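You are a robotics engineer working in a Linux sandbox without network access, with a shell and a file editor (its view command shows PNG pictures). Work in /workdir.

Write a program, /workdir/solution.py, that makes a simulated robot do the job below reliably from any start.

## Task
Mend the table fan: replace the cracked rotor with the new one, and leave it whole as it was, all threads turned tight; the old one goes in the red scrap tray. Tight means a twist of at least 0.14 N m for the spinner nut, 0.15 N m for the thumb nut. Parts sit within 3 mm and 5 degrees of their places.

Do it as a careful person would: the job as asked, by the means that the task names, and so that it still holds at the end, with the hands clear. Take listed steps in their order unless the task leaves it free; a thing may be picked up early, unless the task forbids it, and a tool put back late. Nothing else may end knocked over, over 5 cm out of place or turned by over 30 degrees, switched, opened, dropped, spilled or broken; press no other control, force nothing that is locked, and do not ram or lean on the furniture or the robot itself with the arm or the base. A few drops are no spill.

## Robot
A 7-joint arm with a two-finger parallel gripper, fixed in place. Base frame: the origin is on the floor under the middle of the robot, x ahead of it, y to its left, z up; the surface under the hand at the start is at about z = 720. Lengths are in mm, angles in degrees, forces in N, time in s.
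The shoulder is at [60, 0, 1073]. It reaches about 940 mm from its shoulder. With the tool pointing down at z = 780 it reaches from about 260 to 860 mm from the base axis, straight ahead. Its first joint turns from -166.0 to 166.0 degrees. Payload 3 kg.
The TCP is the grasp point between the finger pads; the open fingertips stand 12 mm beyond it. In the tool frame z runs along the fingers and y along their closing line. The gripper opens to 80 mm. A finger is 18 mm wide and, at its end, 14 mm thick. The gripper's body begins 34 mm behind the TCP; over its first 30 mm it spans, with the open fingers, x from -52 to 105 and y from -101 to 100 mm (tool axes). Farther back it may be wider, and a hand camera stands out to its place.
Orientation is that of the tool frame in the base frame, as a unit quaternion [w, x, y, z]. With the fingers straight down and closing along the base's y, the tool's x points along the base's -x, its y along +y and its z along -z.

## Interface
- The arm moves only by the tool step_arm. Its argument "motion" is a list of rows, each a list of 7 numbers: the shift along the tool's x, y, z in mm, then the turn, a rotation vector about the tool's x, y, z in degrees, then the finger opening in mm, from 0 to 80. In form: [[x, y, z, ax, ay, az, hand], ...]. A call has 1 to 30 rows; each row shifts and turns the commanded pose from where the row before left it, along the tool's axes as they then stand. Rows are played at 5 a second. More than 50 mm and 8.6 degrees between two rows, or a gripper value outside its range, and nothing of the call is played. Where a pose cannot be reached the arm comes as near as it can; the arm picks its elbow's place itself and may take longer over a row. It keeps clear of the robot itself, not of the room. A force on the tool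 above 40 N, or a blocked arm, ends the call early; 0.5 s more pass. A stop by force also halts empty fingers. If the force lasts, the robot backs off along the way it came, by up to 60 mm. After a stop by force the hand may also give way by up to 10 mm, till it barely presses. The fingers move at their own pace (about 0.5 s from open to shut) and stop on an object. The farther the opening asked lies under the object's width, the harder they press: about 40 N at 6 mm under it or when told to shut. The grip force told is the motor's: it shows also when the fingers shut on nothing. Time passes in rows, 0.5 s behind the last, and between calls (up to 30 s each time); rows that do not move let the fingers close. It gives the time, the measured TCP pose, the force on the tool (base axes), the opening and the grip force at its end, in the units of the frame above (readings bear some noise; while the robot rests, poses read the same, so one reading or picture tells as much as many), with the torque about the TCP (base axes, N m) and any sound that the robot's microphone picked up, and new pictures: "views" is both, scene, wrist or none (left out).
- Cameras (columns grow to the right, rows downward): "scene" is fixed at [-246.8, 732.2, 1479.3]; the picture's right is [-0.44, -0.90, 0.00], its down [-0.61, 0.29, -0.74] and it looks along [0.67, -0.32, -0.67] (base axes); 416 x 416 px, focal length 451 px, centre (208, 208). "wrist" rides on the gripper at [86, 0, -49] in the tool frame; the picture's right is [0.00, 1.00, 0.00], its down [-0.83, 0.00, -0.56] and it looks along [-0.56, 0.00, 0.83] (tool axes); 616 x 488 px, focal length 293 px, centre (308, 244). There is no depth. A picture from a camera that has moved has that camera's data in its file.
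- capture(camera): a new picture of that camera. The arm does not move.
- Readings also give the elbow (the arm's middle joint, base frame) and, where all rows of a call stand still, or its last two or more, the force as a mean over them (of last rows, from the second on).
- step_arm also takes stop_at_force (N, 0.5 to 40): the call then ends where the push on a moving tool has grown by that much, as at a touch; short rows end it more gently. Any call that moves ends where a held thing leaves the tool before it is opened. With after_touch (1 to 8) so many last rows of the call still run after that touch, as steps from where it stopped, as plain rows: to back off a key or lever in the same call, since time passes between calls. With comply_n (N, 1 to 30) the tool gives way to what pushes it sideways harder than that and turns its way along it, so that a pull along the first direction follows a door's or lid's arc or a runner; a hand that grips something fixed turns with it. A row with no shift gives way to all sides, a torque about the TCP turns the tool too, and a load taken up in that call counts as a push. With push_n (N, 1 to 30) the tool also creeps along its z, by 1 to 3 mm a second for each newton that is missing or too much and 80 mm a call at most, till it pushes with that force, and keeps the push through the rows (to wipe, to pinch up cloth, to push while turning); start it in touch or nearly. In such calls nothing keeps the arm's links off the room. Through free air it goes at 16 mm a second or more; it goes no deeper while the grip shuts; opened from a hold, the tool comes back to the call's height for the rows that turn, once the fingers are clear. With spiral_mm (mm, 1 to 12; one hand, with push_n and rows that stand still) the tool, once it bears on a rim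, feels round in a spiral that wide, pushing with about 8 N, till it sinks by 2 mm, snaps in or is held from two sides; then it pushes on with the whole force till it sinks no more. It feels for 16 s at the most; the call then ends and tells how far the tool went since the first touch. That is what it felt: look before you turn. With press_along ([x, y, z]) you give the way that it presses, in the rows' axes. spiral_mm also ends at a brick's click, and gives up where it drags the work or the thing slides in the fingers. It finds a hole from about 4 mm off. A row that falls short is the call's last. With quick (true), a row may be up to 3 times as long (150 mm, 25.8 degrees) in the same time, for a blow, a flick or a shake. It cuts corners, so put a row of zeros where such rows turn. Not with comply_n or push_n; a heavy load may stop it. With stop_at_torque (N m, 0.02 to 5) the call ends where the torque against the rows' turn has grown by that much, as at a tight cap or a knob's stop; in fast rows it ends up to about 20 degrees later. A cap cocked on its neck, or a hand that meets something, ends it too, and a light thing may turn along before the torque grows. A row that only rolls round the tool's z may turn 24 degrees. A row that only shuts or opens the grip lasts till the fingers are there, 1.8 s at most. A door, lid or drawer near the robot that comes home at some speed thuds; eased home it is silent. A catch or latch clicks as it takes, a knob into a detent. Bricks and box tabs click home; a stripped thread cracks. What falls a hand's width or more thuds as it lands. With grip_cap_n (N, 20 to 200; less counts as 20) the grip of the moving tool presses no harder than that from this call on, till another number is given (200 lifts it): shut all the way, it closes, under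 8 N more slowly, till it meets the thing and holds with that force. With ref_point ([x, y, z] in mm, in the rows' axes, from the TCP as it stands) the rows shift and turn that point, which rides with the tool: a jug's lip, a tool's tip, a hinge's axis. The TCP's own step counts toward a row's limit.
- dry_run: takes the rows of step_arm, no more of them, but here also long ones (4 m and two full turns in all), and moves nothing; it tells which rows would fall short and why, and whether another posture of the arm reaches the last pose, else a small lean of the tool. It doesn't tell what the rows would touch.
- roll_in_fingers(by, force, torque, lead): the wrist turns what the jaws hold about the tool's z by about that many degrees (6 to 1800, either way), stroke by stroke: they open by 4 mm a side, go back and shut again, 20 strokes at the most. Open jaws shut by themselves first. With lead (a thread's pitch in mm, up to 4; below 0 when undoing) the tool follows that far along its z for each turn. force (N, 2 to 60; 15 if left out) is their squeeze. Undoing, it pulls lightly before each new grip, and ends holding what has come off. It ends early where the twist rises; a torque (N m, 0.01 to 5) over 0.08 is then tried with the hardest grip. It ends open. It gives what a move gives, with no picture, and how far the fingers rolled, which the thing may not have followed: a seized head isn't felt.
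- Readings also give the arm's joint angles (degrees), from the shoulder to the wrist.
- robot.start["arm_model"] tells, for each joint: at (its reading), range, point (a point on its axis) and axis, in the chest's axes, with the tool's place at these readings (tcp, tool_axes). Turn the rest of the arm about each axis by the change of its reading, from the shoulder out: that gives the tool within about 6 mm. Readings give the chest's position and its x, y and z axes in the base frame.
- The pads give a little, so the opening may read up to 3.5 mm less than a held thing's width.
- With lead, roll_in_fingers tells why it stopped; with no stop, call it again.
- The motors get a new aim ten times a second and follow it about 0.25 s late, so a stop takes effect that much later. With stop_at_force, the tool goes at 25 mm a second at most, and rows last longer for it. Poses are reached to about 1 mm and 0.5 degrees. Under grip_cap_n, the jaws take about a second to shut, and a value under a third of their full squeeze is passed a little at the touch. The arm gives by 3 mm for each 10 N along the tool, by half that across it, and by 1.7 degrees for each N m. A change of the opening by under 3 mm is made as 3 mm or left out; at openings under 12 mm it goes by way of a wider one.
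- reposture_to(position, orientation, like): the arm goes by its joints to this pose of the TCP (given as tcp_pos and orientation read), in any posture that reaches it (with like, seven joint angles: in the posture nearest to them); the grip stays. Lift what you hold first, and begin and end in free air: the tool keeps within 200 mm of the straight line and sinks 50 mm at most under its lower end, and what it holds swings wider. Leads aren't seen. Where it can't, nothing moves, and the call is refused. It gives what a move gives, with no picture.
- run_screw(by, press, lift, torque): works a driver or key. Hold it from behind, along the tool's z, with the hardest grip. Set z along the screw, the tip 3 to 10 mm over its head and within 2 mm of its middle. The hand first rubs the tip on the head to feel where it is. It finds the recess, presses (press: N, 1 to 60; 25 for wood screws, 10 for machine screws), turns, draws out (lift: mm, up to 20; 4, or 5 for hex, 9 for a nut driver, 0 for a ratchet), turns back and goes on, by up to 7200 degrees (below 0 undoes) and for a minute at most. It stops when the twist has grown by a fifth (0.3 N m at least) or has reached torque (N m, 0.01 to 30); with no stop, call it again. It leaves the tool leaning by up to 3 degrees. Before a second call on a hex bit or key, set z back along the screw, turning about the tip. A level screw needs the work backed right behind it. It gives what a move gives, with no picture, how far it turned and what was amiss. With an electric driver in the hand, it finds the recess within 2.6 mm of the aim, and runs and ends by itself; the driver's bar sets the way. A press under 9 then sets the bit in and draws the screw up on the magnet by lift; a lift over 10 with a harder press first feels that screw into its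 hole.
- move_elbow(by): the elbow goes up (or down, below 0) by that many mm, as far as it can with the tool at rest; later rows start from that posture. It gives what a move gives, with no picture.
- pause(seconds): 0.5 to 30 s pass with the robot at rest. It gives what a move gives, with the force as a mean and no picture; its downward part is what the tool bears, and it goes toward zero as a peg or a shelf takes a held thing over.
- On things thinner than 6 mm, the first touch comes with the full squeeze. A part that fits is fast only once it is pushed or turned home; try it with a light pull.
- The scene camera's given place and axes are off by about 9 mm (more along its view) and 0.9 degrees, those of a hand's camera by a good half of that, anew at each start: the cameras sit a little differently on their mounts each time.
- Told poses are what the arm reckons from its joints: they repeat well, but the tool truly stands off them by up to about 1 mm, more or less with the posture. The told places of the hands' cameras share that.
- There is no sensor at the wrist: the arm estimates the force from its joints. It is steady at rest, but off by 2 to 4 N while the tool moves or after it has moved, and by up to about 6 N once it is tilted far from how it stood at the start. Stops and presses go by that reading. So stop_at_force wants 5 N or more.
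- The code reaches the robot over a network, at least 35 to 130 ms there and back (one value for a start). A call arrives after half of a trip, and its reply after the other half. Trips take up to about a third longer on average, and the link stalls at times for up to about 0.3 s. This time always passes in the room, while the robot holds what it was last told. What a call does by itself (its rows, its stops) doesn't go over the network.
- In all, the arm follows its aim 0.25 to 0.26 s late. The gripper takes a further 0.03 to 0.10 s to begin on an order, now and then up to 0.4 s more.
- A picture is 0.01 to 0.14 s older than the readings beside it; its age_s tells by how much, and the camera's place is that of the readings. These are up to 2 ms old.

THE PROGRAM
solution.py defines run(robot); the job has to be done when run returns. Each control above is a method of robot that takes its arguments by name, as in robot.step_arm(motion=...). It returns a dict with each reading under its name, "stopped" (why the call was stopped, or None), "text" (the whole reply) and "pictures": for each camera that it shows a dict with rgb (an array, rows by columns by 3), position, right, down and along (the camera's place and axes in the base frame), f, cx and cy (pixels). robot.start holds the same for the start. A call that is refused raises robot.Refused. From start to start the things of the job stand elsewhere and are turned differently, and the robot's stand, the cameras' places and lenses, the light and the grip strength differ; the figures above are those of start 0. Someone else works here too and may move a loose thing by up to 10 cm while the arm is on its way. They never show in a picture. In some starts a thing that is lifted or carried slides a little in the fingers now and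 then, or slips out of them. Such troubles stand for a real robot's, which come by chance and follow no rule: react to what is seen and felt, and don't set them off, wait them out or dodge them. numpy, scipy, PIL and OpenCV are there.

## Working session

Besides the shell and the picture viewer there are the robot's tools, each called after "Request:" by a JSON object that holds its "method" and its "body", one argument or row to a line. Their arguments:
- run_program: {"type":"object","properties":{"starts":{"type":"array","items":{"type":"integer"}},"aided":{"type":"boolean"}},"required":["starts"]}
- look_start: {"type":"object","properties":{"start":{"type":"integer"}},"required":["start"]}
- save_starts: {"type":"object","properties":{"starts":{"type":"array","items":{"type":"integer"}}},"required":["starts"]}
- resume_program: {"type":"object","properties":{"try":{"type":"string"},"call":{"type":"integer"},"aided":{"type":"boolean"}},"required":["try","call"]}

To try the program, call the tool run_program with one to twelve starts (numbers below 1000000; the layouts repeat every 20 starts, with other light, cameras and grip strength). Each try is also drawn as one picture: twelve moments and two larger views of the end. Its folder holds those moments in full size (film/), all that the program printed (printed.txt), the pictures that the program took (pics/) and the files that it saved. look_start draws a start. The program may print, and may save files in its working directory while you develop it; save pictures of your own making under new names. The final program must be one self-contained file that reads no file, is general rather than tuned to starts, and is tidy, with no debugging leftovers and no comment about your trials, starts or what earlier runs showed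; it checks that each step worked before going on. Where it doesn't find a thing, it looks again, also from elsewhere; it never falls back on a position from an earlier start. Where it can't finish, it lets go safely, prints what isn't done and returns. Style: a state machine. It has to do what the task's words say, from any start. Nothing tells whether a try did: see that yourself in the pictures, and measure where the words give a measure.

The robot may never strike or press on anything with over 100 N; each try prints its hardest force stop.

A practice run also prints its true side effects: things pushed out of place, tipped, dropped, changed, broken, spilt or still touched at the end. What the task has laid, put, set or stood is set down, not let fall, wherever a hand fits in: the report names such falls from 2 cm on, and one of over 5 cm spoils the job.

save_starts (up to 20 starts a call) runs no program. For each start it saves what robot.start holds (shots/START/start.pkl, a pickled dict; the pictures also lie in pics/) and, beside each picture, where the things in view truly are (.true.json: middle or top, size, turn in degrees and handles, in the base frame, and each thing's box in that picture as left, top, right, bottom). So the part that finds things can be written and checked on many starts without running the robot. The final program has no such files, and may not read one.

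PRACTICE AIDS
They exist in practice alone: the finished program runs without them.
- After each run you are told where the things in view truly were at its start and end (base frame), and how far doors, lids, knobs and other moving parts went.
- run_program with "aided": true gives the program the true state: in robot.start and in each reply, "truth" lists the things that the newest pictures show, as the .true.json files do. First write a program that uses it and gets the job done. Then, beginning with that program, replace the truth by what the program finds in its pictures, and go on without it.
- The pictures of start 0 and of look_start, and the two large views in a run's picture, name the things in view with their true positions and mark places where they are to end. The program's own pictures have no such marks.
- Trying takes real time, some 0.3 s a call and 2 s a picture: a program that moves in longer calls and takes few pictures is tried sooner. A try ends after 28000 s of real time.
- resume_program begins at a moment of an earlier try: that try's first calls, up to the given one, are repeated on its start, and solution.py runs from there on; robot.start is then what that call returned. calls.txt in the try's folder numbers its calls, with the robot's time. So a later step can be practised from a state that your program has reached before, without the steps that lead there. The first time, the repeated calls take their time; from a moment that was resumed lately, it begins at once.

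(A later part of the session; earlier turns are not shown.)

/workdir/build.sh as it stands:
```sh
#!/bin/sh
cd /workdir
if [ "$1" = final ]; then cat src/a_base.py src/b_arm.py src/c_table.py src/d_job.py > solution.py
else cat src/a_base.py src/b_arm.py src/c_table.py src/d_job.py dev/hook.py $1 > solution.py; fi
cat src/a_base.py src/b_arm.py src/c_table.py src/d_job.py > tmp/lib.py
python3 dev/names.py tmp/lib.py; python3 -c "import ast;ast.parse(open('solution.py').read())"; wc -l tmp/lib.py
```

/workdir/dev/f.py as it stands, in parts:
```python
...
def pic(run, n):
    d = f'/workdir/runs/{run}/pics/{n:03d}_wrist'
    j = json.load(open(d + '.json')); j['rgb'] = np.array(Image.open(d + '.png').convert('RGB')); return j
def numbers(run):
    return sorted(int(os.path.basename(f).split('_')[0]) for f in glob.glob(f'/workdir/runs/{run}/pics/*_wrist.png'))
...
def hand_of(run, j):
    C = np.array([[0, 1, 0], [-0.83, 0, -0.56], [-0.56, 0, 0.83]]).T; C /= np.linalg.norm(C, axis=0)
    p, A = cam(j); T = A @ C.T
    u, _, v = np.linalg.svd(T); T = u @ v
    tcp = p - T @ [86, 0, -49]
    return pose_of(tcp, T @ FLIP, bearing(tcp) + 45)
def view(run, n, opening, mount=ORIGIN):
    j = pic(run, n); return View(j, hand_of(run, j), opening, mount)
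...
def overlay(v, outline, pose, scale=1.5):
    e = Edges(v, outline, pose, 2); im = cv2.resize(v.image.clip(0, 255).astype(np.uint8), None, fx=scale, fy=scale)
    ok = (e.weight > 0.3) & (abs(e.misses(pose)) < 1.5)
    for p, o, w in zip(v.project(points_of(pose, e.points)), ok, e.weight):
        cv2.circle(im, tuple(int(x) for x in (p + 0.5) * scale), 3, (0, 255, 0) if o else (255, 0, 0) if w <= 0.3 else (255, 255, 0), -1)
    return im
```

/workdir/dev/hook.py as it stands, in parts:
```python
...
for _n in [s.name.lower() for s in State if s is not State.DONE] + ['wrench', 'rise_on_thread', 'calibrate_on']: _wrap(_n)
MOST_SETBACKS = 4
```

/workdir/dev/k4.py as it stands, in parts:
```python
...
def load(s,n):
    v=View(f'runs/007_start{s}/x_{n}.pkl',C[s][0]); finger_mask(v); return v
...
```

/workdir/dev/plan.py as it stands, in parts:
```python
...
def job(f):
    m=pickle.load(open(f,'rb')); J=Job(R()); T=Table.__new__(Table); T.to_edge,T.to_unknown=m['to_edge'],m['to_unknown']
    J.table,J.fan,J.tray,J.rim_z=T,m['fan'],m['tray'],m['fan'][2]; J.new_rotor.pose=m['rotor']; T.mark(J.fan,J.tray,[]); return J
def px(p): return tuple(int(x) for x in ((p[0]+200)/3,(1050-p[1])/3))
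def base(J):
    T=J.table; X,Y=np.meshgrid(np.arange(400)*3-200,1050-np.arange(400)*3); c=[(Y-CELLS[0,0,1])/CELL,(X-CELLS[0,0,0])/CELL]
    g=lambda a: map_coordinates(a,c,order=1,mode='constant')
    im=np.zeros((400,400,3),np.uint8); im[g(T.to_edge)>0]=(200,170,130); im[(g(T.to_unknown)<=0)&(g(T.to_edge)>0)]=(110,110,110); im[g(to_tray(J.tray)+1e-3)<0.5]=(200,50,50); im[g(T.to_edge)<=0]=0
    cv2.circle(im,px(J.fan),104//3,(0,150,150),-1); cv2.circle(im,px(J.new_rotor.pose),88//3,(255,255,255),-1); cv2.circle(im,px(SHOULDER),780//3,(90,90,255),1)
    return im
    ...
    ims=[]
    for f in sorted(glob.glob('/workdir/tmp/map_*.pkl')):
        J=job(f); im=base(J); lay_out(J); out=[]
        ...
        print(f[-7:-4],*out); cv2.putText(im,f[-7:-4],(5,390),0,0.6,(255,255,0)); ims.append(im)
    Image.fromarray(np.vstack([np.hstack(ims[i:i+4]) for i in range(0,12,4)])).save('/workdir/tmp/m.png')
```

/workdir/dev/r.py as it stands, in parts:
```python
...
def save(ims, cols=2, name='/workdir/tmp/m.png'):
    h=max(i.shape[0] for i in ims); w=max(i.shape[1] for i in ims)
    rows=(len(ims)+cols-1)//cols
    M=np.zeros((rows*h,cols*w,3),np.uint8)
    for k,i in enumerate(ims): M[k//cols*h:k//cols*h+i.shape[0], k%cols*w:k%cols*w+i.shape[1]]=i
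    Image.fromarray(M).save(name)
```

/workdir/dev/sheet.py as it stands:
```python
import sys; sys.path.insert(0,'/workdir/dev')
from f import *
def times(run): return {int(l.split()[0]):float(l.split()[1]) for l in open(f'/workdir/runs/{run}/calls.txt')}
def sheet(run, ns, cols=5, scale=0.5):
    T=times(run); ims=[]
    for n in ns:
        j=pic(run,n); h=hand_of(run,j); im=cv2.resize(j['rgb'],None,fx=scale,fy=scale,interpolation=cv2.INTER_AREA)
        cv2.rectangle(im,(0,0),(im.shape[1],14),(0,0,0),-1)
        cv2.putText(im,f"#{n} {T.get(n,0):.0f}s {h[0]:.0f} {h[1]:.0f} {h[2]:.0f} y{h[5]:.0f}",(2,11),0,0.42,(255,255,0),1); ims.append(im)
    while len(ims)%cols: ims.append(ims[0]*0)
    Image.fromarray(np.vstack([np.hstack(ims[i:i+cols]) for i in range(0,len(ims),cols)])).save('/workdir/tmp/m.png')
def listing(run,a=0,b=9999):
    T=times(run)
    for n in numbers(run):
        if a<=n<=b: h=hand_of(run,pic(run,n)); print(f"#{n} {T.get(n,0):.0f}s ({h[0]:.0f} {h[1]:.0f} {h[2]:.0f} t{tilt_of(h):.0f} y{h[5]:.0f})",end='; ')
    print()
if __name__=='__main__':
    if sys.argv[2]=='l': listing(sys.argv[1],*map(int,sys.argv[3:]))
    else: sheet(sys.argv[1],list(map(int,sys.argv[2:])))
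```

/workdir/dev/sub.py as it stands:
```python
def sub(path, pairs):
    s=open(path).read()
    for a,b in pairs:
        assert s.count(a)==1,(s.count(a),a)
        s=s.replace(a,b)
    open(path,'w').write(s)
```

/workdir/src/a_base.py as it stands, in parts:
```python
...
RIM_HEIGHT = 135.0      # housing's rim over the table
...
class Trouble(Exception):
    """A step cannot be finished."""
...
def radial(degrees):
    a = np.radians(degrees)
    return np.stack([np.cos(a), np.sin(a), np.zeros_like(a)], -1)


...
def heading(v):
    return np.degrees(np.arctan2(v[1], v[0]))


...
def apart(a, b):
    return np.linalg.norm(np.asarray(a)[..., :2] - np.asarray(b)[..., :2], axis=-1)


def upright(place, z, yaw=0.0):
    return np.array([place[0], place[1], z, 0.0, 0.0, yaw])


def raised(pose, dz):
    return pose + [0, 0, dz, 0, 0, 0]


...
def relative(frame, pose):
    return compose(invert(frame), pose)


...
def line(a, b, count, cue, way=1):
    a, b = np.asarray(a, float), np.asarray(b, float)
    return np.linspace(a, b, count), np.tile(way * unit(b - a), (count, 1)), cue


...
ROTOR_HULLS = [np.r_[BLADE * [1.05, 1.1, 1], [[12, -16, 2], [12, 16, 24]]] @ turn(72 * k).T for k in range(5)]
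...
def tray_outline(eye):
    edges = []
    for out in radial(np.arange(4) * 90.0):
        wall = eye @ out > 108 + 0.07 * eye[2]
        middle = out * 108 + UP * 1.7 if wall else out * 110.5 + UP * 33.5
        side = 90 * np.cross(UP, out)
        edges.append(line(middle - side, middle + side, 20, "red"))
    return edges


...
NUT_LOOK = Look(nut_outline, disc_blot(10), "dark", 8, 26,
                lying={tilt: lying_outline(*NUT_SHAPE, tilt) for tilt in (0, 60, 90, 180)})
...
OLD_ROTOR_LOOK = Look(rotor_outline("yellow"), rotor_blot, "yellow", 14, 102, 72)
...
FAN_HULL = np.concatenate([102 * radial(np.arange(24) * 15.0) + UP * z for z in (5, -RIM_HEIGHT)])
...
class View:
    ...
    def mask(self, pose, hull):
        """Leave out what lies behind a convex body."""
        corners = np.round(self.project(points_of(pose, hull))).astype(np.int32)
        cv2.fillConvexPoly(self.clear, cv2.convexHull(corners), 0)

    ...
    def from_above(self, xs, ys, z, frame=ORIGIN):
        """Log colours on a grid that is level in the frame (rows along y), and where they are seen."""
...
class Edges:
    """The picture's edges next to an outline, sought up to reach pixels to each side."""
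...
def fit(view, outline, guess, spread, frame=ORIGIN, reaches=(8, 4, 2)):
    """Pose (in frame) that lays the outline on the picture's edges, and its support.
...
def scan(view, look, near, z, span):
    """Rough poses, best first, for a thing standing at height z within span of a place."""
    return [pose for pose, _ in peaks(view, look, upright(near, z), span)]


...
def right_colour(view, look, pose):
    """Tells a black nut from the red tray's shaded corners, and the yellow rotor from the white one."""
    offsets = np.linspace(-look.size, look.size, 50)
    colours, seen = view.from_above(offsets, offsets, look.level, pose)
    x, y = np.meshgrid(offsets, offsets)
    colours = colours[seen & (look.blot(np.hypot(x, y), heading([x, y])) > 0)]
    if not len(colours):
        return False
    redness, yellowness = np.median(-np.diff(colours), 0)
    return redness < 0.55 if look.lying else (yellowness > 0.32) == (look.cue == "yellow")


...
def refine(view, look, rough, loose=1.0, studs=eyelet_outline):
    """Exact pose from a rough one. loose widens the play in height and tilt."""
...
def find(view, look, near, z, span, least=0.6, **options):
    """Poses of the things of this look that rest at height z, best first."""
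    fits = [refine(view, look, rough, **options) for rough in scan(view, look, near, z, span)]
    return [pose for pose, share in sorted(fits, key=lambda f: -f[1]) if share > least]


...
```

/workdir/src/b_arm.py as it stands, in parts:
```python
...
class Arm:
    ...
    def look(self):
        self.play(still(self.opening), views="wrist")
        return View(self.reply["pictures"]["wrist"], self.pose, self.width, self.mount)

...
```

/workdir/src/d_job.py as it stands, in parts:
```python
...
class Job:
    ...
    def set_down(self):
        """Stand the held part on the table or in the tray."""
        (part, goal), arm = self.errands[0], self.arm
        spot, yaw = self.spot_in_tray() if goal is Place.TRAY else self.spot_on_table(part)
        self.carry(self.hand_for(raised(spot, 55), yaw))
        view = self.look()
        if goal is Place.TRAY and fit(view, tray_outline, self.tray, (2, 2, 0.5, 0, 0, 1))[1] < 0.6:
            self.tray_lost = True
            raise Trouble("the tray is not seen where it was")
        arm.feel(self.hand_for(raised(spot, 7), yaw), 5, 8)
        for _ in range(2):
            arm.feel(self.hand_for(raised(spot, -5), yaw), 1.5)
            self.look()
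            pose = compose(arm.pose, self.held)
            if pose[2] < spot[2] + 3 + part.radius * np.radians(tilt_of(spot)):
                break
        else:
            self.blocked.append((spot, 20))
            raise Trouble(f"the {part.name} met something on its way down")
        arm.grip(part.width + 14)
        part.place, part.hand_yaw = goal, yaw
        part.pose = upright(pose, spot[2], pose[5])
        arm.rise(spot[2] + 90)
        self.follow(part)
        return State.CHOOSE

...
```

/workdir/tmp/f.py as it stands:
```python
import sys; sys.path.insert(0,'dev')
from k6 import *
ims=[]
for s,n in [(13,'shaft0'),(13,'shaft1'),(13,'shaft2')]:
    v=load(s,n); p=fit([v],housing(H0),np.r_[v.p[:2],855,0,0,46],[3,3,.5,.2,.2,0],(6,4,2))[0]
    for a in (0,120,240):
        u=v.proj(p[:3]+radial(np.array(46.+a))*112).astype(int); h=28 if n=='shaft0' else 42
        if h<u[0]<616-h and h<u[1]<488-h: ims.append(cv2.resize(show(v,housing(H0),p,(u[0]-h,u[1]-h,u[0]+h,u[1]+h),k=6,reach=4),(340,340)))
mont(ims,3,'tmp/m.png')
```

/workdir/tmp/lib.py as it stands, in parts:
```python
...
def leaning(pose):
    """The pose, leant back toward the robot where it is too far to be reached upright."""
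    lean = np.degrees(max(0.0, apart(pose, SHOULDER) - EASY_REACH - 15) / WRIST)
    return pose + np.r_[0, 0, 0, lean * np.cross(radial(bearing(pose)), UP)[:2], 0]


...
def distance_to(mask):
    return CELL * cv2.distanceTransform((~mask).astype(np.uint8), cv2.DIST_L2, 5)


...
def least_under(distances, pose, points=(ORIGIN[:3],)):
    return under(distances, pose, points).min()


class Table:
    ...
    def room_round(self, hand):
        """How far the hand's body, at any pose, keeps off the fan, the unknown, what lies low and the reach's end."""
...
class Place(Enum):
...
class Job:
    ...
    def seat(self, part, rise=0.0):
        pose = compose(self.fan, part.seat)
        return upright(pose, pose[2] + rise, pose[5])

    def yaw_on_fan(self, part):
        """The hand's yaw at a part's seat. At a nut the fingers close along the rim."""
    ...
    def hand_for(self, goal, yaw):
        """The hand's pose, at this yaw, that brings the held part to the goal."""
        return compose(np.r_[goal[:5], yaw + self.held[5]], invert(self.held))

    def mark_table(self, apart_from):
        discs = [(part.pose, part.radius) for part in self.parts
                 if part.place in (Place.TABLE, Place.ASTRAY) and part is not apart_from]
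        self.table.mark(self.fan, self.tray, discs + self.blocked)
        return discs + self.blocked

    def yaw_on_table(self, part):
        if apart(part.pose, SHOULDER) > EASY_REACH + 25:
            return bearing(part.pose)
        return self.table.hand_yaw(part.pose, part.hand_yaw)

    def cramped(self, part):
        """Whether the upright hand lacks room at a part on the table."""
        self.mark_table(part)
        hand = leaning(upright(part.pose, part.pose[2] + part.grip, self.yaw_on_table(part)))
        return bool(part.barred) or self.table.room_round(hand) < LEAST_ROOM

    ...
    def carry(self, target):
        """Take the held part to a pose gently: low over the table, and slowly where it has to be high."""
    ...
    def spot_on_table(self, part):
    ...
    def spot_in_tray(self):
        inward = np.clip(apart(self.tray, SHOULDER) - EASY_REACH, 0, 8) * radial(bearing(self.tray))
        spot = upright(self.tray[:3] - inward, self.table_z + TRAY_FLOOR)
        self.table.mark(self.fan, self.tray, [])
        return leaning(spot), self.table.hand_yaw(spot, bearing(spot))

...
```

```bash
cd /workdir && for s in 401 403 404 405 408 409; do echo == $s; cat runs/021_start$s/printed.txt; done; ls runs/021_start404; ls runs/021_start404/pics | wc -l
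```

```text
== 401
Setback: the grille met something on its way down.
Setback: the new rotor is not seen where it was.
A spinner nut is in its seat, turned tight with 0.58 N m.
A thumb nut is in its seat, turned tight with 0.30 N m.
A thumb nut is in its seat, turned tight with 0.44 N m.
A thumb nut is in its seat, turned tight with 0.33 N m.
The fan has its new rotor and is closed tight; the cracked rotor lies in the tray.
== 403
Setback: the part has slipped out of the fingers.
Setback: the thumb nut is not in sight.
Setback: the thumb nut is not in sight.
Setback: the thumb nut is not in sight.
Setback: the thumb nut is not in sight.
Setback: the thumb nut is not in sight.
Setback: the thumb nut is not in sight.
Stopped, because the thumb nut is not in sight. Not done:
- the thumb nut is still to go to the table
- the thumb nut is still to go to the table
- the thumb nut is still to go to the table
- the grille is still to go to the table
- the spinner nut is still to go to the table
- the cracked rotor is still to go to the tray
- the new rotor is still to go to the fan
- the spinner nut is still to go to the fan
- the grille is still to go to the fan
- the thumb nut is still to go to the fan
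- the thumb nut is still to go to the fan
- the thumb nut is still to go to the fan
== 404
Setback: the part has slipped out of the fingers.
A spinner nut is in its seat, turned tight with 0.26 N m.
A thumb nut is in its seat, turned tight with 0.38 N m.
A thumb nut is in its seat, turned tight with 0.37 N m.
Setback: the thumb nut is not seen where it was.
Setback: the thumb nut is not seen where it was.
Setback: the thumb nut is not seen where it was.
Setback: the thumb nut is not seen where it was.
Setback: the thumb nut is not seen where it was.
Setback: the hand has no room to lean.
Setback: the thumb nut is not seen where it was.
Stopped, because the thumb nut is not seen where it was. Not done:
- the thumb nut is still to go to the fan
== 405
Setback: the spinner nut is not seen where it was.
A spinner nut is in its seat, turned tight with 0.46 N m.
A thumb nut is in its seat, turned tight with 0.42 N m.
A thumb nut is in its seat, turned tight with 0.31 N m.
A thumb nut is in its seat, turned tight with 0.38 N m.
The fan has its new rotor and is closed tight; the cracked rotor lies in the tray.
== 408
Setback: the tray is not seen where it was.
Setback: the new rotor is not seen where it was.
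Setback: the fingers met something beside the new rotor.
Setback: the fingers met something beside the new rotor.
Setback: the fingers met something beside the new rotor.
Setback: the fingers met something beside the new rotor.
Setback: the fingers met something beside the new rotor.
Setback: the fingers met something beside the new rotor.
Stopped, because the fingers met something beside the new rotor. Not done:
- the new rotor is still to go to the fan
- the spinner nut is still to go to the fan
- the grille is still to go to the fan
- the thumb nut is still to go to the fan
- the thumb nut is still to go to the fan
- the thumb nut is still to go to the fan
== 409
Setback: the part has slipped out of the fingers.
Setback: the grille is not seen where it was.
Setback: the grille is not seen where it was.
Setback: the grille is not seen where it was.
Setback: the grille is not seen where it was.
Setback: the grille is not seen where it was.
Setback: the grille is not seen where it was.
Stopped, because the grille is not seen where it was. Not done:
- the grille is still to go to the table
- the spinner nut is still to go to the table
- the cracked rotor is still to go to the tray
- the new rotor is still to go to the fan
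- the spinner nut is still to go to the fan
- the grille is still to go to the fan
- the thumb nut is still to go to the fan
- the thumb nut is still to go to the fan
- the thumb nut is still to go to the fan
calls.txt
film
film.png
pics
printed.txt
solution.py
574
```

```bash
cd /workdir && cat > dev/c1.py <<'EOF'
"""Redness of nut finds in search-height pictures."""
import sys, pickle; sys.path.insert(0,'/workdir/dev')
from f import *
def red(view, look, pose):
    offsets = np.linspace(-look.size, look.size, 50)
    colours, seen = view.from_above(offsets, offsets, look.level, pose)
    x, y = np.meshgrid(offsets, offsets)
    colours = colours[seen & (look.blot(np.hypot(x, y), heading([x, y])) > 0)]
    return np.median(-np.diff(colours), 0), np.exp(np.median(colours,0))-8
run=sys.argv[1]; m=pickle.load(open(f'/workdir/tmp/map_{run}.pkl','rb')); z=m['fan'][2]-RIM_HEIGHT
print('tray',m['tray'],'fan',m['fan'])
k=0
for n in numbers(run):
    if not int(sys.argv[2])<=n<=int(sys.argv[3]): continue
    v=view(run,n,60,m['mount'])
    if abs(v.hand[2]-z-300)>8: continue
    k+=1
    if k>int(sys.argv[4]): break
    v.mask(m['fan'],FAN_HULL)
    near=v.hand[:2]+30*radial(v.hand[5])[:2]
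    for rough in scan(v,NUT_LOOK,near,z,180):
        pose,share=refine(v,NUT_LOOK,rough)
        if share>0.65: print(n,pose[:2],round(share,2),*red(v,NUT_LOOK,pose),'tray',abs(relative(m['tray'],pose)[:2]).round())
EOF
(timeout 500 python3 dev/c1.py 021_start404 190 260 14 > tmp/o1.txt &  timeout 500 python3 dev/c1.py 021_start405 0 900 8 > tmp/o2.txt; wait); cat tmp/o1.txt tmp/o2.txt
```

```text
tray [714.71 283.89 719.69  -0.02   0.07  59.13] fan [447.98 477.96 855.04   0.06   0.1   45.01]
203 [609.77 136.38] 1.0 [-0.01  0.04] [77.56 77.5  73.97] tray [180.  14.]
203 [388.72 238.79] 0.68 [0.13 0.43] [59.67 51.52 30.28] tray [206. 257.]
203 [422.38 204.74] 0.79 [0.15 0.45] [68.94 58.09 33.94] tray [218. 210.]
203 [613.51 337.18] 0.77 [0.19 0.27] [80.93 60.84 45.63] tray [  6. 114.]
203 [362.44 267.94] 0.9 [0.18 0.57] [81.22 67.05 34.48] tray [194. 294.]
203 [443.38 183.6 ] 0.74 [0.12 0.39] [76.39 66.47 42.09] tray [225. 181.]
205 [609.66 136.34] 1.0 [-0.01  0.05] [49.58 49.82 46.66] tray [181.  14.]
205 [377.2  256.31] 0.9 [0.14 0.38] [63.08 54.02 34.42] tray [197. 276.]
205 [558.24 449.72] 0.78 [0.08 0.27] [72.99 67.32 50.66] tray [ 62. 219.]
205 [359.76 273.71] 0.88 [0.14 0.39] [56.6  48.18 29.88] tray [191. 299.]
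205 [637.35 371.96] 0.74 [0.41 0.28] [63.55 39.59 27.44] tray [ 36. 112.]
205 [626.73 353.82] 0.7 [0.44 0.28] [63.67 37.23 25.71] tray [ 15. 111.]
207 [656.38 622.2 ] 0.84 [-0.34  0.12] [37.27 61.77 53.9 ] tray [260. 224.]
207 [666.3  410.58] 0.76 [0.91 0.35] [60.13 20.8  12.45] tray [ 84. 107.]
207 [658.08 672.21] 0.75 [-0.23  0.14] [43.48 60.69 52.03] tray [304. 248.]
207 [656.9  394.43] 0.74 [0.9  0.39] [56.44 19.37 10.38] tray [ 65. 106.]
207 [647.6  378.53] 0.74 [0.92 0.37] [57.91 19.08 10.74] tray [ 47. 106.]
207 [624.29 339.18] 0.72 [0.95 0.36] [59.97 19.13 10.91] tray [  1. 106.]
207 [631.8  351.99] 0.74 [0.94 0.37] [59.05 18.97 10.66] tray [ 16. 106.]
209 [692.32 426.05] 0.83 [1.27 0.22] [86.74 19.12 13.93] tray [111.  92.]
209 [602.47 319.33] 0.66 [0.2  0.26] [88.19 66.78 49.64] tray [ 27. 115.]
209 [627.34 364.06] 0.67 [0.17 0.25] [90.41 73.96 55.93] tray [ 24. 116.]
209 [640.8  386.54] 0.67 [0.17 0.24] [93.58 75.92 58.01] tray [ 50. 116.]
211 [647.32 629.58] 0.78 [-0.34  0.15] [36.99 60.4  51.05] tray [262. 235.]
211 [697.66 628.42] 0.81 [-0.36  0.13] [38.55 61.88 53.8 ] tray [287. 191.]
211 [625.03 348.65] 0.7 [0.66 0.33] [74.15 30.42 19.66] tray [ 10. 110.]
211 [662.42 411.96] 0.74 [0.64 0.33] [80.56 34.84 21.91] tray [ 83. 111.]
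215 [609.69 136.64] 1.0 [-0.01  0.03] [80.64 81.27 78.26] tray [180.  15.]
215 [764.8  157.69] 0.74 [1.22 0.23] [80.92 18.89 13.24] tray [ 83. 108.]
215 [569.12  61.1 ] 0.72 [0.1  0.27] [84.71 76.13 56.47] tray [266.  11.]
217 [609.3  136.23] 1.0 [-0.01  0.03] [78.74 79.88 77.47] tray [181.  15.]
217 [687.9  430.09] 0.72 [1.29 0.25] [60.27 10.86  6.66] tray [112.  98.]
217 [760.45 144.38] 0.76 [1.22 0.22] [81.65 18.53 13.28] tray [ 96. 111.]
219 [758.48 149.62] 0.81 [1.2  0.22] [84.28 20.15 14.26] tray [ 93. 106.]
219 [853.58 309.59] 0.72 [1.2 0.2] [70.75 17.06 12.78] tray [ 93. 106.]
221 [633.84 196.38] 0.7 [0.21 0.32] [87.08 69.43 47.63] tray [117.  25.]
221 [650.02 -17.48] 0.74 [0.09 0.3 ] [103.88  94.7   68.11] tray [292.  99.]
226 [651.48 630.8 ] 0.81 [-0.34  0.14] [39.15 63.52 54.11] tray [265. 232.]
226 [662.53 405.9 ] 0.74 [0.82 0.34] [66.75 25.39 15.64] tray [ 78. 107.]
226 [624.23 340.78] 0.76 [0.91 0.33] [65.47 23.84 15.03] tray [  2. 107.]
226 [614.65 324.78] 0.79 [0.89 0.34] [65.2  24.03 14.59] tray [ 16. 107.]
226 [596.64 294.5 ] 0.65 [0.94 0.35] [67.97 24.16 14.77] tray [ 51. 107.]
226 [656.27 394.96] 0.74 [0.83 0.33] [66.51 24.57 15.32] tray [ 65. 107.]
226 [605.64 309.5 ] 0.74 [0.91 0.35] [66.11 23.91 14.46] tray [ 34. 107.]
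226 [632.69 355.29] 0.78 [0.87 0.33] [66.62 24.77 15.56] tray [ 19. 107.]
228 [648.63 393.17] 0.74 [0.35 0.29] [70.   45.24 31.62] tray [ 60. 113.]
228 [633.8  367.87] 0.72 [0.37 0.29] [68.5  44.22 30.65] tray [ 31. 113.]
228 [599.05 309.44] 0.72 [0.37 0.3 ] [67.61 41.88 29.03] tray [ 37. 112.]
228 [618.65 342.75] 0.7 [0.34 0.29] [67.95 43.08 30.71] tray [  1. 113.]
228 [612.42 331.82] 0.7 [0.38 0.29] [67.57 42.23 29.8 ] tray [ 11. 112.]
228 [656.91 407.03] 0.7 [0.36 0.29] [71.54 46.26 32.32] tray [ 76. 113.]
228 [590.76 295.71] 0.72 [0.38 0.3 ] [68.59 42.9  29.91] tray [ 53. 112.]
228 [695.22 424.77] 0.89 [1.3  0.21] [75.5  15.86 11.16] tray [111.  89.]
230 [609.57 136.41] 1.0 [-0.01  0.04] [74.1  75.09 72.47] tray [181.  15.]
230 [763.74 148.46] 0.83 [1.25 0.23] [81.32 17.67 12.57] tray [ 91. 112.]
232 [690.1  428.45] 0.72 [1.29 0.23] [60.89 11.29  6.99] tray [111.  95.]
232 [609.8  142.93] 0.71 [0.04 0.1 ] [66.35 66.84 62.79] tray [175.  18.]
232 [763.1  143.83] 0.72 [1.21 0.22] [75.52 17.25 11.95] tray [ 95. 113.]
232 [616.59 341.6 ] 0.72 [0.22 0.27] [94.62 70.96 52.94] tray [  1. 114.]
tray [703.   272.63 719.65  -0.02   0.09  68.59] fan [412.99 441.81 854.96   0.     0.09  45.07]
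330 [494.34 179.73] 1.0 [-0.07 -0.01] [58.18 62.63 63.11] tray [163. 160.]
330 [559.83 130.11] 1.0 [-0.06 -0.01] [78.72 84.22 84.73] tray [185.  81.]
330 [626.77 251.17] 0.78 [0.64 0.14] [59.49 28.02 22.99] tray [48. 63.]
330 [777.83 155.66] 0.68 [1.14 0.2 ] [76.86 19.38 14.13] tray [ 82. 112.]
332 [494.32 179.83] 0.97 [-0.07 -0.  ] [58.45 62.9  63.37] tray [163. 160.]
332 [559.77 130.1 ] 1.0 [-0.06 -0.01] [78.43 84.12 84.66] tray [185.  81.]
332 [621.13 254.13] 0.7 [0.65 0.1 ] [79.66 38.07 32.7 ] tray [47. 69.]
332 [775.09 154.66] 0.81 [1.13 0.19] [81.38 21.61 16.2 ] tray [ 84. 110.]
334 [604.83 -49.83] 0.7 [0.08 0.36] [42.64 37.76 24.3 ] tray [336.  26.]
334 [734.81 -98.47] 0.72 [0.07 0.42] [89.96 83.13 52.4 ] tray [334. 165.]
336 [559.98 130.43] 1.0 [-0.07 -0.01] [78.81 84.62 85.33] tray [185.  81.]
336 [748.45 142.7 ] 0.78 [0.95 0.29] [69.74 23.79 15.72] tray [104.  90.]
618 [595.07 626.96] 0.68 [-0.07  0.  ] [51.09 54.89 55.11] tray [290. 230.]
618 [573.12 600.11] 0.79 [-0.06  0.06] [33.86 35.84 33.16] tray [257. 240.]
```

```bash
cd /workdir && python3 - <<'EOF'
import sys; sys.path.insert(0,'dev')
from sub import sub
sub('src/a_base.py', [('''    return redness < 0.55 if look.lying else (yellowness > 0.32) == (look.cue == "yellow")
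''','''    return (yellowness > 0.32) == (look.cue == "yellow") and not (look.lying and redness > 0.45)
''')])
EOF
./build.sh final
python3 - <<'EOF'
import sys,pickle,glob; sys.path.insert(0,'/workdir/tmp')
from lib import *
for f in glob.glob('/workdir/tmp/map_*.pkl'):
    m=pickle.load(open(f,'rb'))
    if m['to_unknown'].min()>=0:
        u=m['to_unknown']<=0; m['to_unknown']=distance_to(u)-distance_to(~u); pickle.dump(m,open(f,'wb'))
EOF
cat > dev/c2.py <<'EOF'
"""Room at the planned spots, carry legs."""
import sys; sys.path.insert(0,'/workdir/dev')
from plan import *
np.set_printoptions(suppress=True, precision=0, linewidth=200)
ims=[]
for f in sorted(glob.glob('/workdir/tmp/map_*.pkl')):
    J=job(f); im=base(J); out=[]
    for part in (*J.nuts,J.grille,J.spinner,J.old_rotor):
        J.errands=[(part,Place.TABLE)]
        J.held=np.array([0,0,-part.grip,0,0,-60.]); J.arm.carried_width=20
        J.arm.pose=upright(J.seat(part),J.cruise_z,J.yaw_on_fan(part))
        spot,yaw=J.spot_in_tray() if part is J.old_rotor else J.spot_on_table(part)
        legs=[J.arm.pose]
        def go(p,step): legs.append(p); J.arm.pose=p; steps.append(step)
        steps=[]; J.arm.go=go
        J.carry(J.hand_for(raised(spot,55),yaw))
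        for a,b,s in zip(legs,legs[1:],steps):
            cv2.line(im,px(a),px(b),(255,0,255) if a[2]>850 and b[2]>850 else (0,0,160),1)
        if f.endswith('403.pkl'): print(part.name,[(l.round().astype(int)[[0,1,2,5]].tolist(),s) for l,s in zip(legs[1:],steps)])
        part.pose,part.place,part.hand_yaw=spot,Place.TRAY if part is J.old_rotor else Place.TABLE,yaw
        cv2.circle(im,px(part.pose),int(part.radius/3),(0,0,0),-1 if part.thread else 1)
    for part in (J.new_rotor,J.spinner,J.grille,*J.nuts):
        J.mark_table(part); hand=leaning(upright(part.pose,part.pose[2]+part.grip,J.yaw_on_table(part)))
        out.append(f"{J.table.room_round(hand):4.0f}{'!' if J.cramped(part) else ' '}")
    print(f[-7:-4],*out,'edge',[round(least_under(J.table.to_edge,p.pose)) for p in (*J.nuts,J.grille,J.spinner)]); cv2.putText(im,f[-7:-4],(5,390),0,0.6,(255,255,0)); ims.append(im)
Image.fromarray(np.vstack([np.hstack(ims[i:i+4]) for i in range(0,12,4)])).save('/workdir/tmp/m.png')
EOF
python3 dev/c2.py
```

```text
longest line 120
1787 tmp/lib.py
400   46     9    61     8     8     9  edge [70, 56, 74, 65, 53]
401   36     9    35     8     8     8  edge [60, 49, 259, 193, 228]
402   34     9    53     8     8     8  edge [67, 42, 236, 63, 70]
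thumb nut [([247, 516, 930, 165], 12), ([247, 516, 795, 165], 30), ([220, 525, 795, 165], 20), ([220, 525, 791, 165], 30)]
thumb nut [([561, 258, 930, 105], 12), ([561, 258, 795, 105], 30), ([685, 65, 795, 105], 20), ([685, 65, 791, 105], 30)]
thumb nut [([609, 237, 930, 85], 12), ([609, 237, 795, 85], 30), ([630, 100, 795, 105], 20), ([630, 100, 791, 105], 30)]
grille [([257, 582, 952, 105], 12), ([257, 582, 834, 105], 30), ([105, 675, 834, 105], 20), ([105, 675, 813, 105], 30)]
spinner nut [([284, 466, 931, 5], 12), ([284, 466, 796, 5], 30), ([255, 470, 796, -8], 20), ([255, 470, 792, -8], 30)]
cracked rotor [([675, 271, 952, 29], 12), ([675, 271, 829, 29], 30), ([696, 253, 829, 22], 20), ([696, 253, 817, 22], 30)]
403   28     9    30     8     8     8  edge [67, 67, 53, 86, 53]
404   30     9    31     8     8     8  edge [67, 60, 67, 91, 60]
405   15     9    39     8     8     8  edge [236, 67, 77, 88, 109]
406   30     9    43     8     8     8  edge [56, 67, 189, 88, 49]
407   30     9    44     8    10     8  edge [67, 74, 291, 88, 144]
408   30     9    57     8     8     8  edge [60, 151, 70, 84, 140]
409   34     9    47     8     8     8  edge [67, 67, 245, 88, 137]
410   30     9    40     1     8     8  edge [267, 67, 245, 88, 67]
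411   30     9    30     8     8     8  edge [67, 60, 167, 143, 49]
```

View /workdir/tmp/m.png

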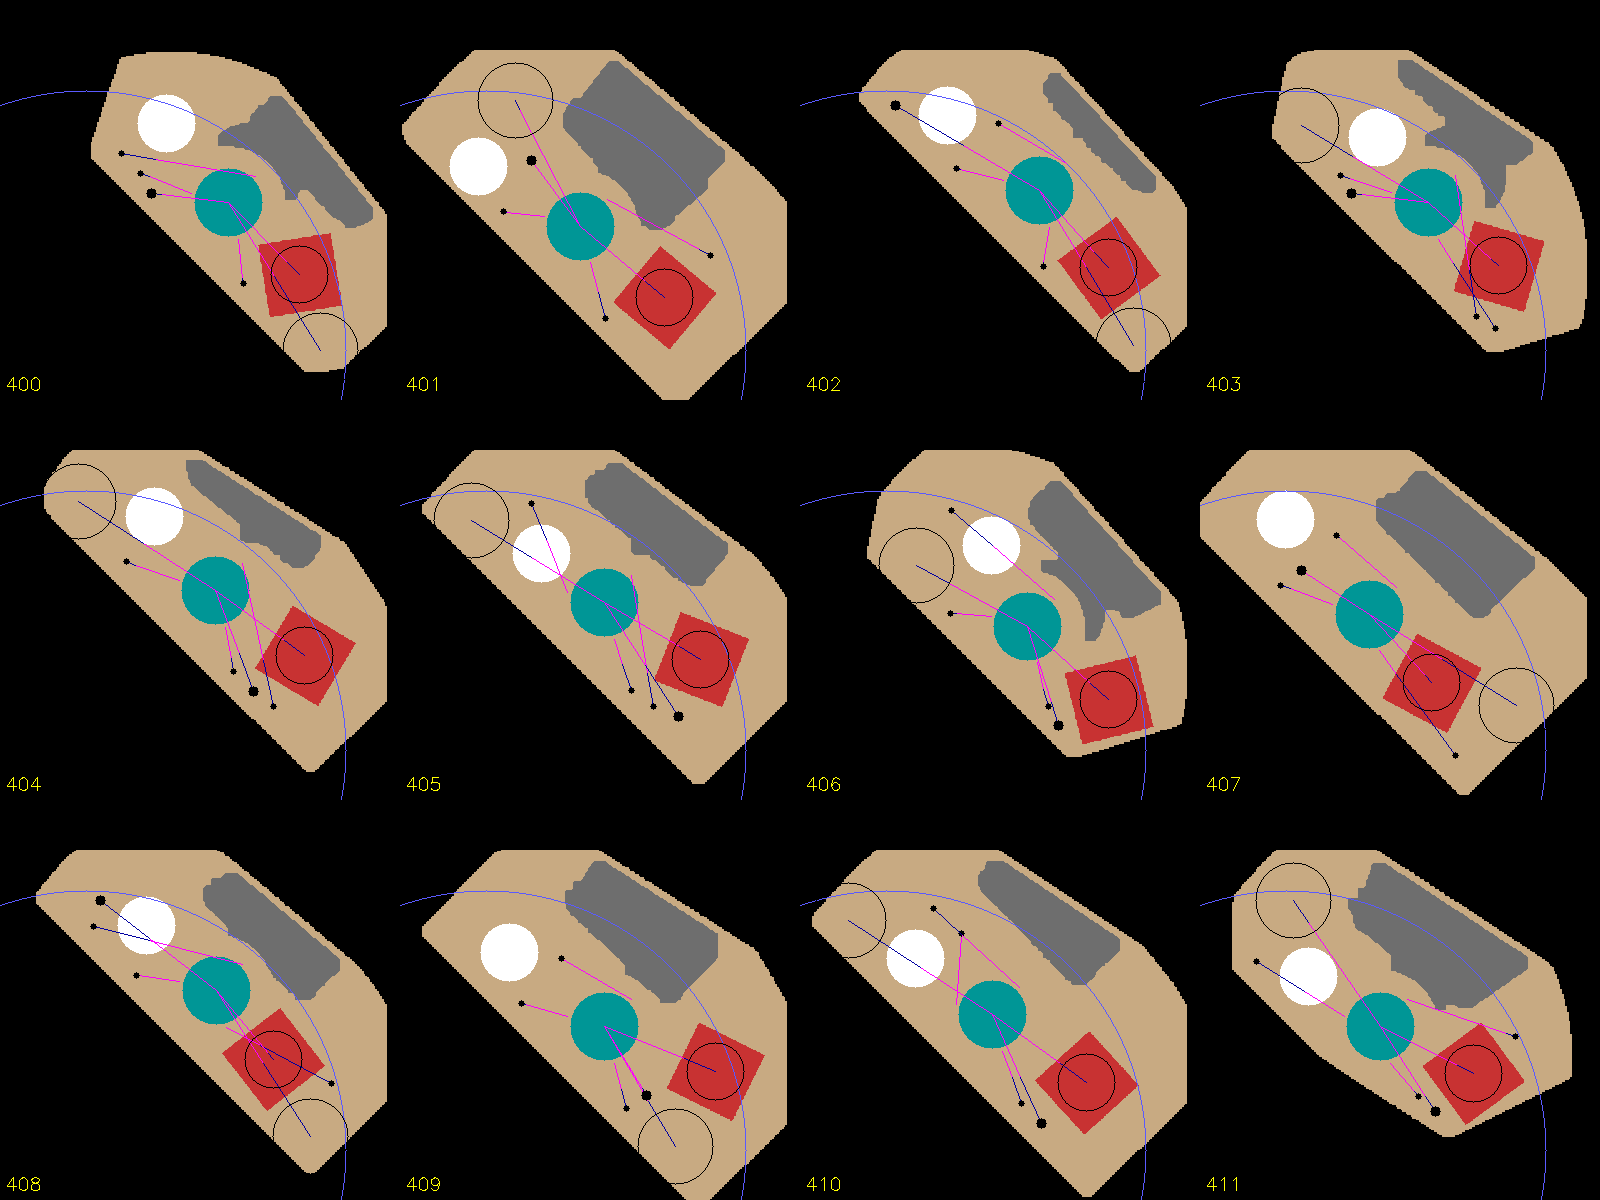

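```bash
cd /workdir && python3 dev/sheet.py 021_start401 l 170 260; echo; python3 dev/sheet.py 021_start408 l 230 330; head -c 600 runs/021_start401/calls.txt
```

```text
#172 425s (421 451 884 t0 y-3); #174 429s (421 451 886 t0 y-3); #178 434s (422 452 884 t0 y-3); #180 438s (422 452 885 t0 y-3); #183 443s (423 452 885 t0 y-3); #187 450s (423 452 885 t0 y-3); #190 454s (422 452 881 t0 y45); #192 456s (422 452 886 t0 y45); #195 461s (423 452 931 t0 y45); #199 468s (730 286 791 t0 y45); #202 471s (730 285 737 t0 y45); #205 478s (730 285 810 t0 y45); #208 482s (343 372 924 t0 y105); #210 486s (343 372 893 t0 y105); #212 488s (343 372 894 t0 y105); #217 504s (343 373 953 t0 y105); #221 517s (144 750 814 t0 y105); #224 529s (145 750 771 t1 y105); #226 535s (145 750 771 t2 y105); #232 549s (-21 759 815 t9 y71); #235 554s (-20 759 759 t9 y71); #238 557s (-20 759 810 t9 y71); #242 568s (342 371 924 t0 y76); #249 577s (342 370 863 t0 y98); #252 582s (342 370 864 t0 y-22); #254 587s (342 371 865 t0 y-22); #256 589s (342 370 866 t0 y-22); #259 595s (342 370 867 t0 y-22); 

#235 553s (448 478 862 t0 y96); #238 556s (448 478 863 t1 y-24); #241 561s (448 478 864 t1 y-24); #243 563s (448 479 865 t0 y-24); #245 567s (448 478 866 t1 y-24); #247 570s (449 478 867 t1 y-24); #249 574s (448 478 923 t1 y-24); #250 574s (448 478 923 t1 y-24); #254 580s (449 479 868 t0 y-24); #256 582s (448 478 869 t0 y-24); #258 588s (449 479 870 t0 y-24); #260 590s (449 478 871 t0 y-24); #265 598s (448 478 871 t0 y216); #267 600s (448 478 875 t0 y216); #270 606s (448 478 931 t0 y216); #273 613s (98 749 793 t1 y216); #276 616s (100 750 736 t0 y216); #279 620s (99 750 809 t0 y216); #282 627s (448 480 923 t0 y96); #286 634s (448 477 845 t0 y96); #288 636s (448 477 844 t0 y96); #292 642s (447 477 951 t0 y96); #296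 646s (619 272 816 t0 y26); #302 653s (-16 760 812 t0 y26); #305 663s (-16 759 757 t0 y26); #309 667s (-16 759 810 t0 y26); #312 670s (591 260 983 t0 y26); #314 672s (-15 760 924 t0 y26); #316 675s (-16 760 790 t0 y26); #318 677s (-16 759 757 t0 y26); #320 679s (-16 759 757 t0 y26); #322 681s (-16 758 951 t0 y26); #327 686s (620 273 817 t0 y26); #330 690s (620 275 761 t0 y26); 
1 1.0 s step_arm
2 3.1 s step_arm
3 3.9 s step_arm
4 7.2 s step_arm
5 7.9 s step_arm
6 11.2 s step_arm
7 11.9 s step_arm
8 15.1 s step_arm
9 15.8 s step_arm
10 20.0 s step_arm
11 20.8 s step_arm
12 24.3 s step_arm
13 25.1 s step_arm
14 27.5 s step_arm
15 28.9 s step_arm
16 30.9 s step_arm
17 31.6 s step_arm
18 33.6 s step_arm
19 34.4 s step_arm
20 36.3 s step_arm
21 37.1 s step_arm
22 44.7 s step_arm
23 45.5 s step_arm
24 48.2 s step_arm
25 49.2 s step_arm
26 51.8 s step_arm
27 53.1 s step_arm
28 54.3 s step_arm
29 55.0 s step_arm
30 57.1 s step_arm
31 65.5 s step_arm
32 66.3 s step_arm
33 75.
```

```bash
cd /workdir && python3 - <<'EOF'
import sys; sys.path.insert(0,'dev')
from f import *
ims=[pic('021_start401',n)['rgb'] for n in (221,224,226)]+[pic('021_start408',n)['rgb'] for n in (296,312,327)]
Image.fromarray(np.vstack([np.hstack(ims[:3]),np.hstack(ims[3:])])).save('tmp/m.png')
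EOF
```

```text
(no output)
```

View /workdir/tmp/m.png

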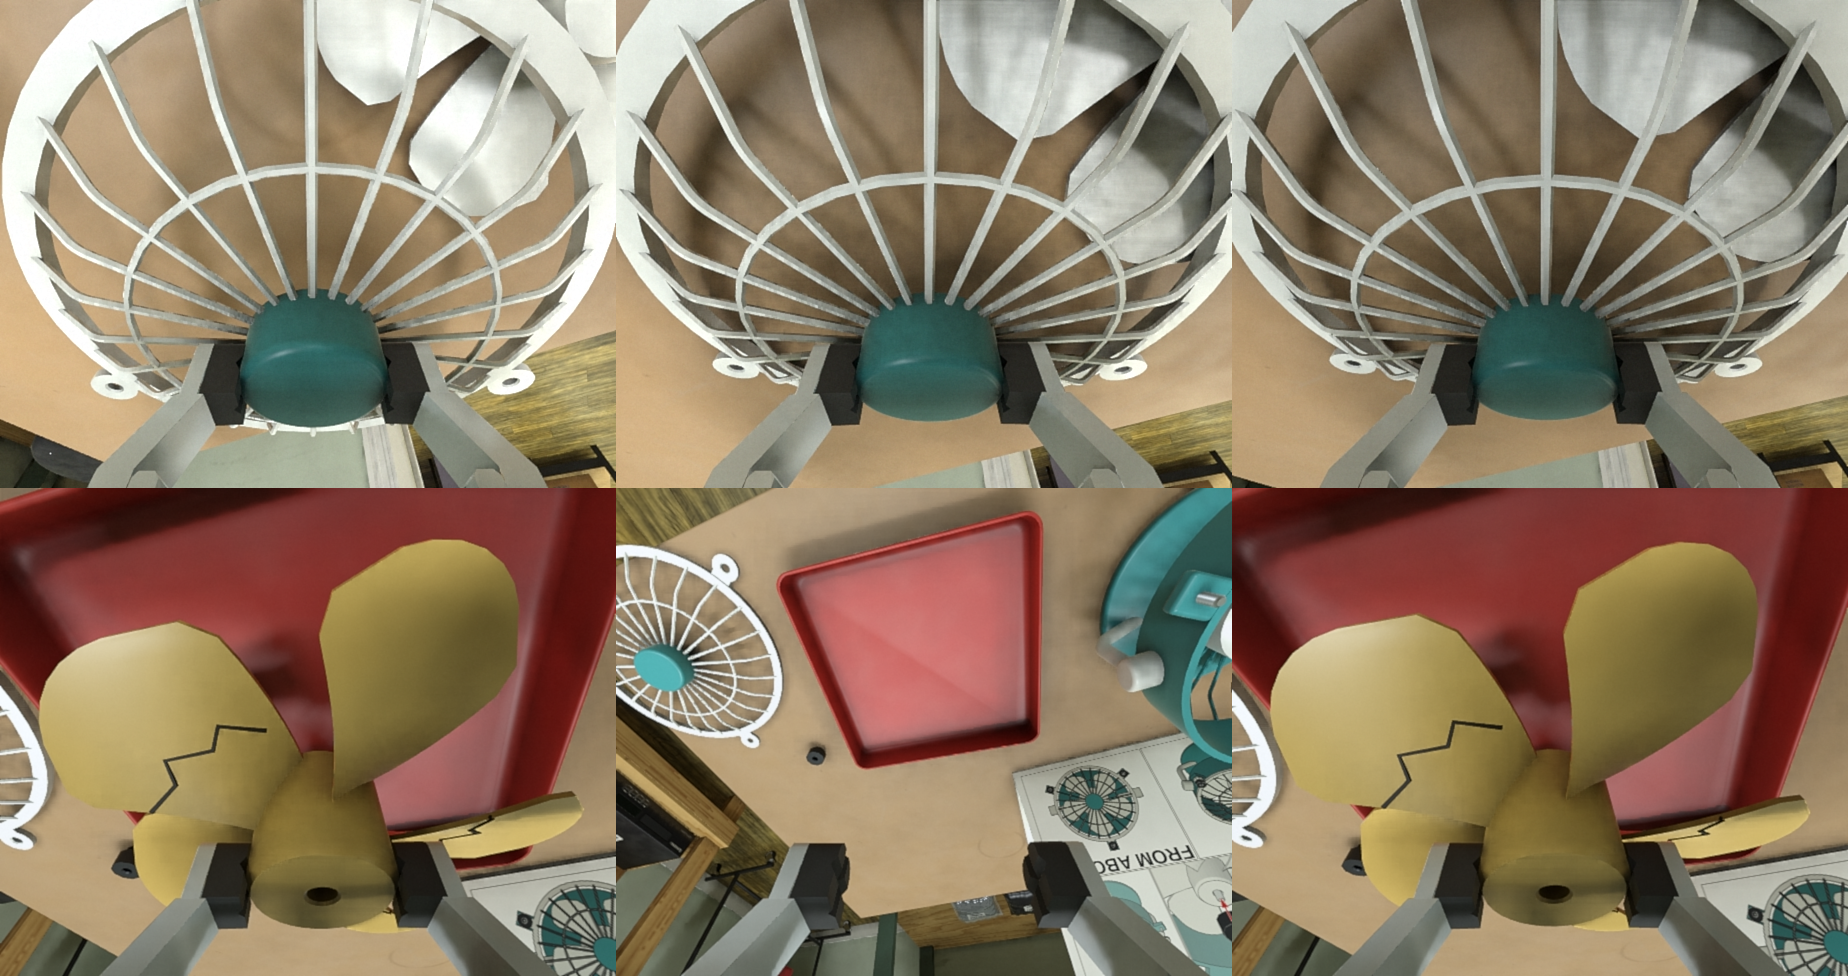

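```bash
cd /workdir && cat > dev/c3.py <<'EOF'
import sys, pickle; sys.path.insert(0,'/workdir/dev')
from f import *
rng=np.random.default_rng(0); ims=[]
for s in range(400,412):
    run=f'021_start{s}'; m=pickle.load(open(f'/workdir/tmp/map_{run}.pkl','rb')); tray=m['tray']
    for n in numbers(run):
        if not 200<n<420: continue
        j=json.load(open(f'/workdir/runs/{run}/pics/{n:03d}_wrist.json')); h=hand_of(run,j)
        if apart(h,tray)<15 and 810<h[2]<822:
            v=view(run,n,40,m['mount'])
            fs=find(v,OLD_ROTOR_LOOK,v.hand,v.hand[2]-38,8,loose=3,least=0.3)
            if not fs: print(s,n,'no rotor'); continue
            for hull in ROTOR_HULLS: v.mask(fs[0],hull)
            p,q=fit(v,tray_outline,tray,(2,2,0.5,0,0,1))
            e=Edges(v,tray_outline,p,2)
            wrong=[fit(v,tray_outline,tray+np.r_[d*radial(rng.uniform(0,360)),0,0,0],(2,2,0.5,0,0,1))[1] for d in (20,20,30,30,40,50,60,80)]
            print(s,n,round(q,2),len(e.weight),(p-tray)[[0,1,5]],np.round(wrong,2))
            if s==408: ims.append(overlay(v,tray_outline,p))
            if s!=408: break
Image.fromarray(np.hstack(ims[:2])).save('/workdir/tmp/m.png')
EOF
python3 dev/c3.py
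```

```text
400 292 1.0 20 [ 0.72 -0.26 -0.1 ] [0.   0.15 0.52 0.52 0.   0.   0.   0.  ]
401 303 1.0 26 [1.43 0.22 0.06] [0.  0.  0.  0.1 0.  0.  0.  0. ]
402 303 1.0 21 [ 0.1  -0.44  0.07] [0.12 0.   0.   0.   0.   0.   0.   0.  ]
404 345 0.85 17 [-0.7   1.06  0.15] [0.15 0.   0.   0.   0.   0.75 0.   0.  ]
405 289 1.0 31 [ 1.96  0.5  -0.21] [0.   0.77 0.   0.   0.   0.   0.   0.  ]
406 293 0.65 14 [-0.97  3.75  0.53] [0. 0. 0. 0. 0. 0. 0. 0.]
407 294 1.0 36 [ 0.36 -1.43 -0.02] [0.   0.04 0.   0.   0.   0.   0.   0.  ]
408 296 no rotor
408 327 0.6 12 [ 1.24  1.31 -0.17] [0.   0.   0.   0.   0.   0.   0.05 0.  ]
408 333 no rotor
410 292 no rotor
410 298 no rotor
411 294 0.96 27 [0.62 1.75 0.  ] [0.11 0.   0.   0.   0.15 0.46 0.   0.  ]
```

View /workdir/tmp/m.png

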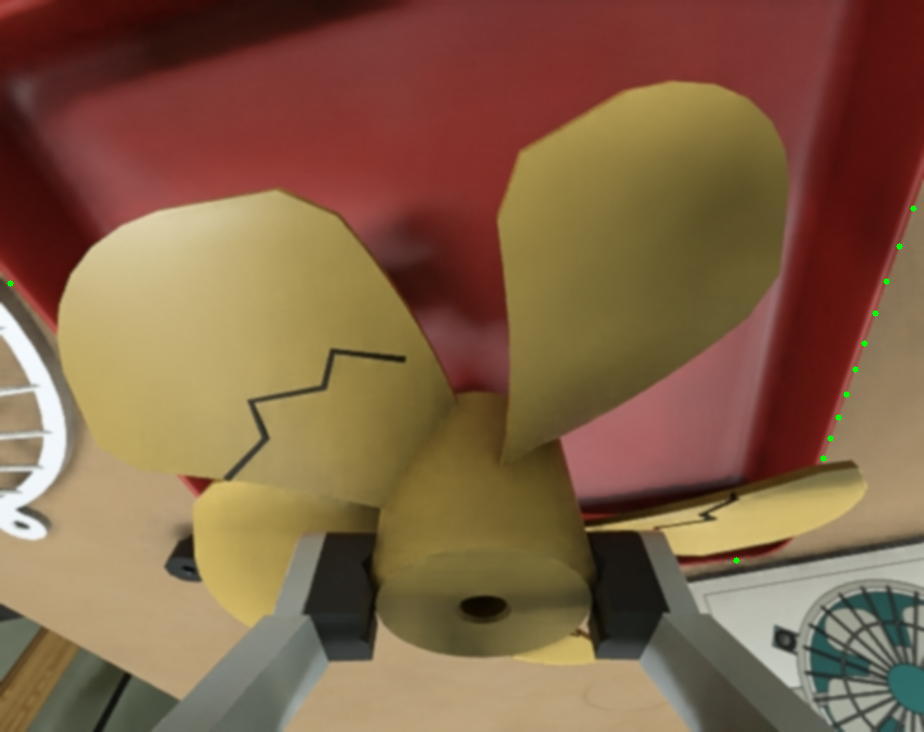

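```bash
cd /workdir && python3 - <<'EOF'
import sys; sys.path.insert(0,'dev')
from sub import sub
sub('src/a_base.py', [('''line(middle - side, middle + side, 20, "red")''','''line(middle - side, middle + side, 60, "red")''')])
sub('src/d_job.py', [('''        else:
            self.blocked.append((spot, 20))
            raise Trouble(f"the {part.name} met something on its way down")''','''        else:
            self.blocked.append((spot, 20))
            self.tray_lost = goal is Place.TRAY
            raise Trouble(f"the {part.name} met something on its way down")''')])
EOF
sed -i 's/^MOST_SETBACKS = 4//' dev/hook.py
./build.sh && python3 dev/c3.py
```

```text
longest line 120
1788 tmp/lib.py
400 292 1.0 62 [ 0.72 -0.27 -0.09] [0.   0.18 0.51 0.51 0.   0.   0.   0.  ]
401 303 1.0 83 [1.42 0.24 0.04] [0.   0.   0.   0.17 0.   0.   0.   0.  ]
402 303 1.0 62 [ 0.1  -0.43  0.07] [0.12 0.   0.   0.   0.   0.   0.02 0.  ]
404 345 1.0 53 [-0.7   1.08  0.16] [0.28 0.04 0.   0.   0.   0.74 0.   0.  ]
405 289 0.99 92 [ 1.98  0.5  -0.2 ] [0.   0.77 0.   0.   0.   0.   0.   0.  ]
406 293 1.0 45 [-0.97  3.76  0.54] [0. 0. 0. 0. 0. 0. 0. 0.]
407 294 1.0 103 [ 0.33 -1.45  0.  ] [0.   0.01 0.   0.   0.01 0.   0.   0.  ]
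408 296 no rotor
408 327 1.0 36 [ 1.13  1.22 -0.13] [0.   0.   0.   0.01 0.   0.   0.02 0.  ]
408 333 no rotor
410 292 no rotor
410 298 no rotor
411 294 1.0 84 [0.59 1.74 0.02] [0.11 0.   0.   0.   0.22 0.44 0.   0.  ]
```

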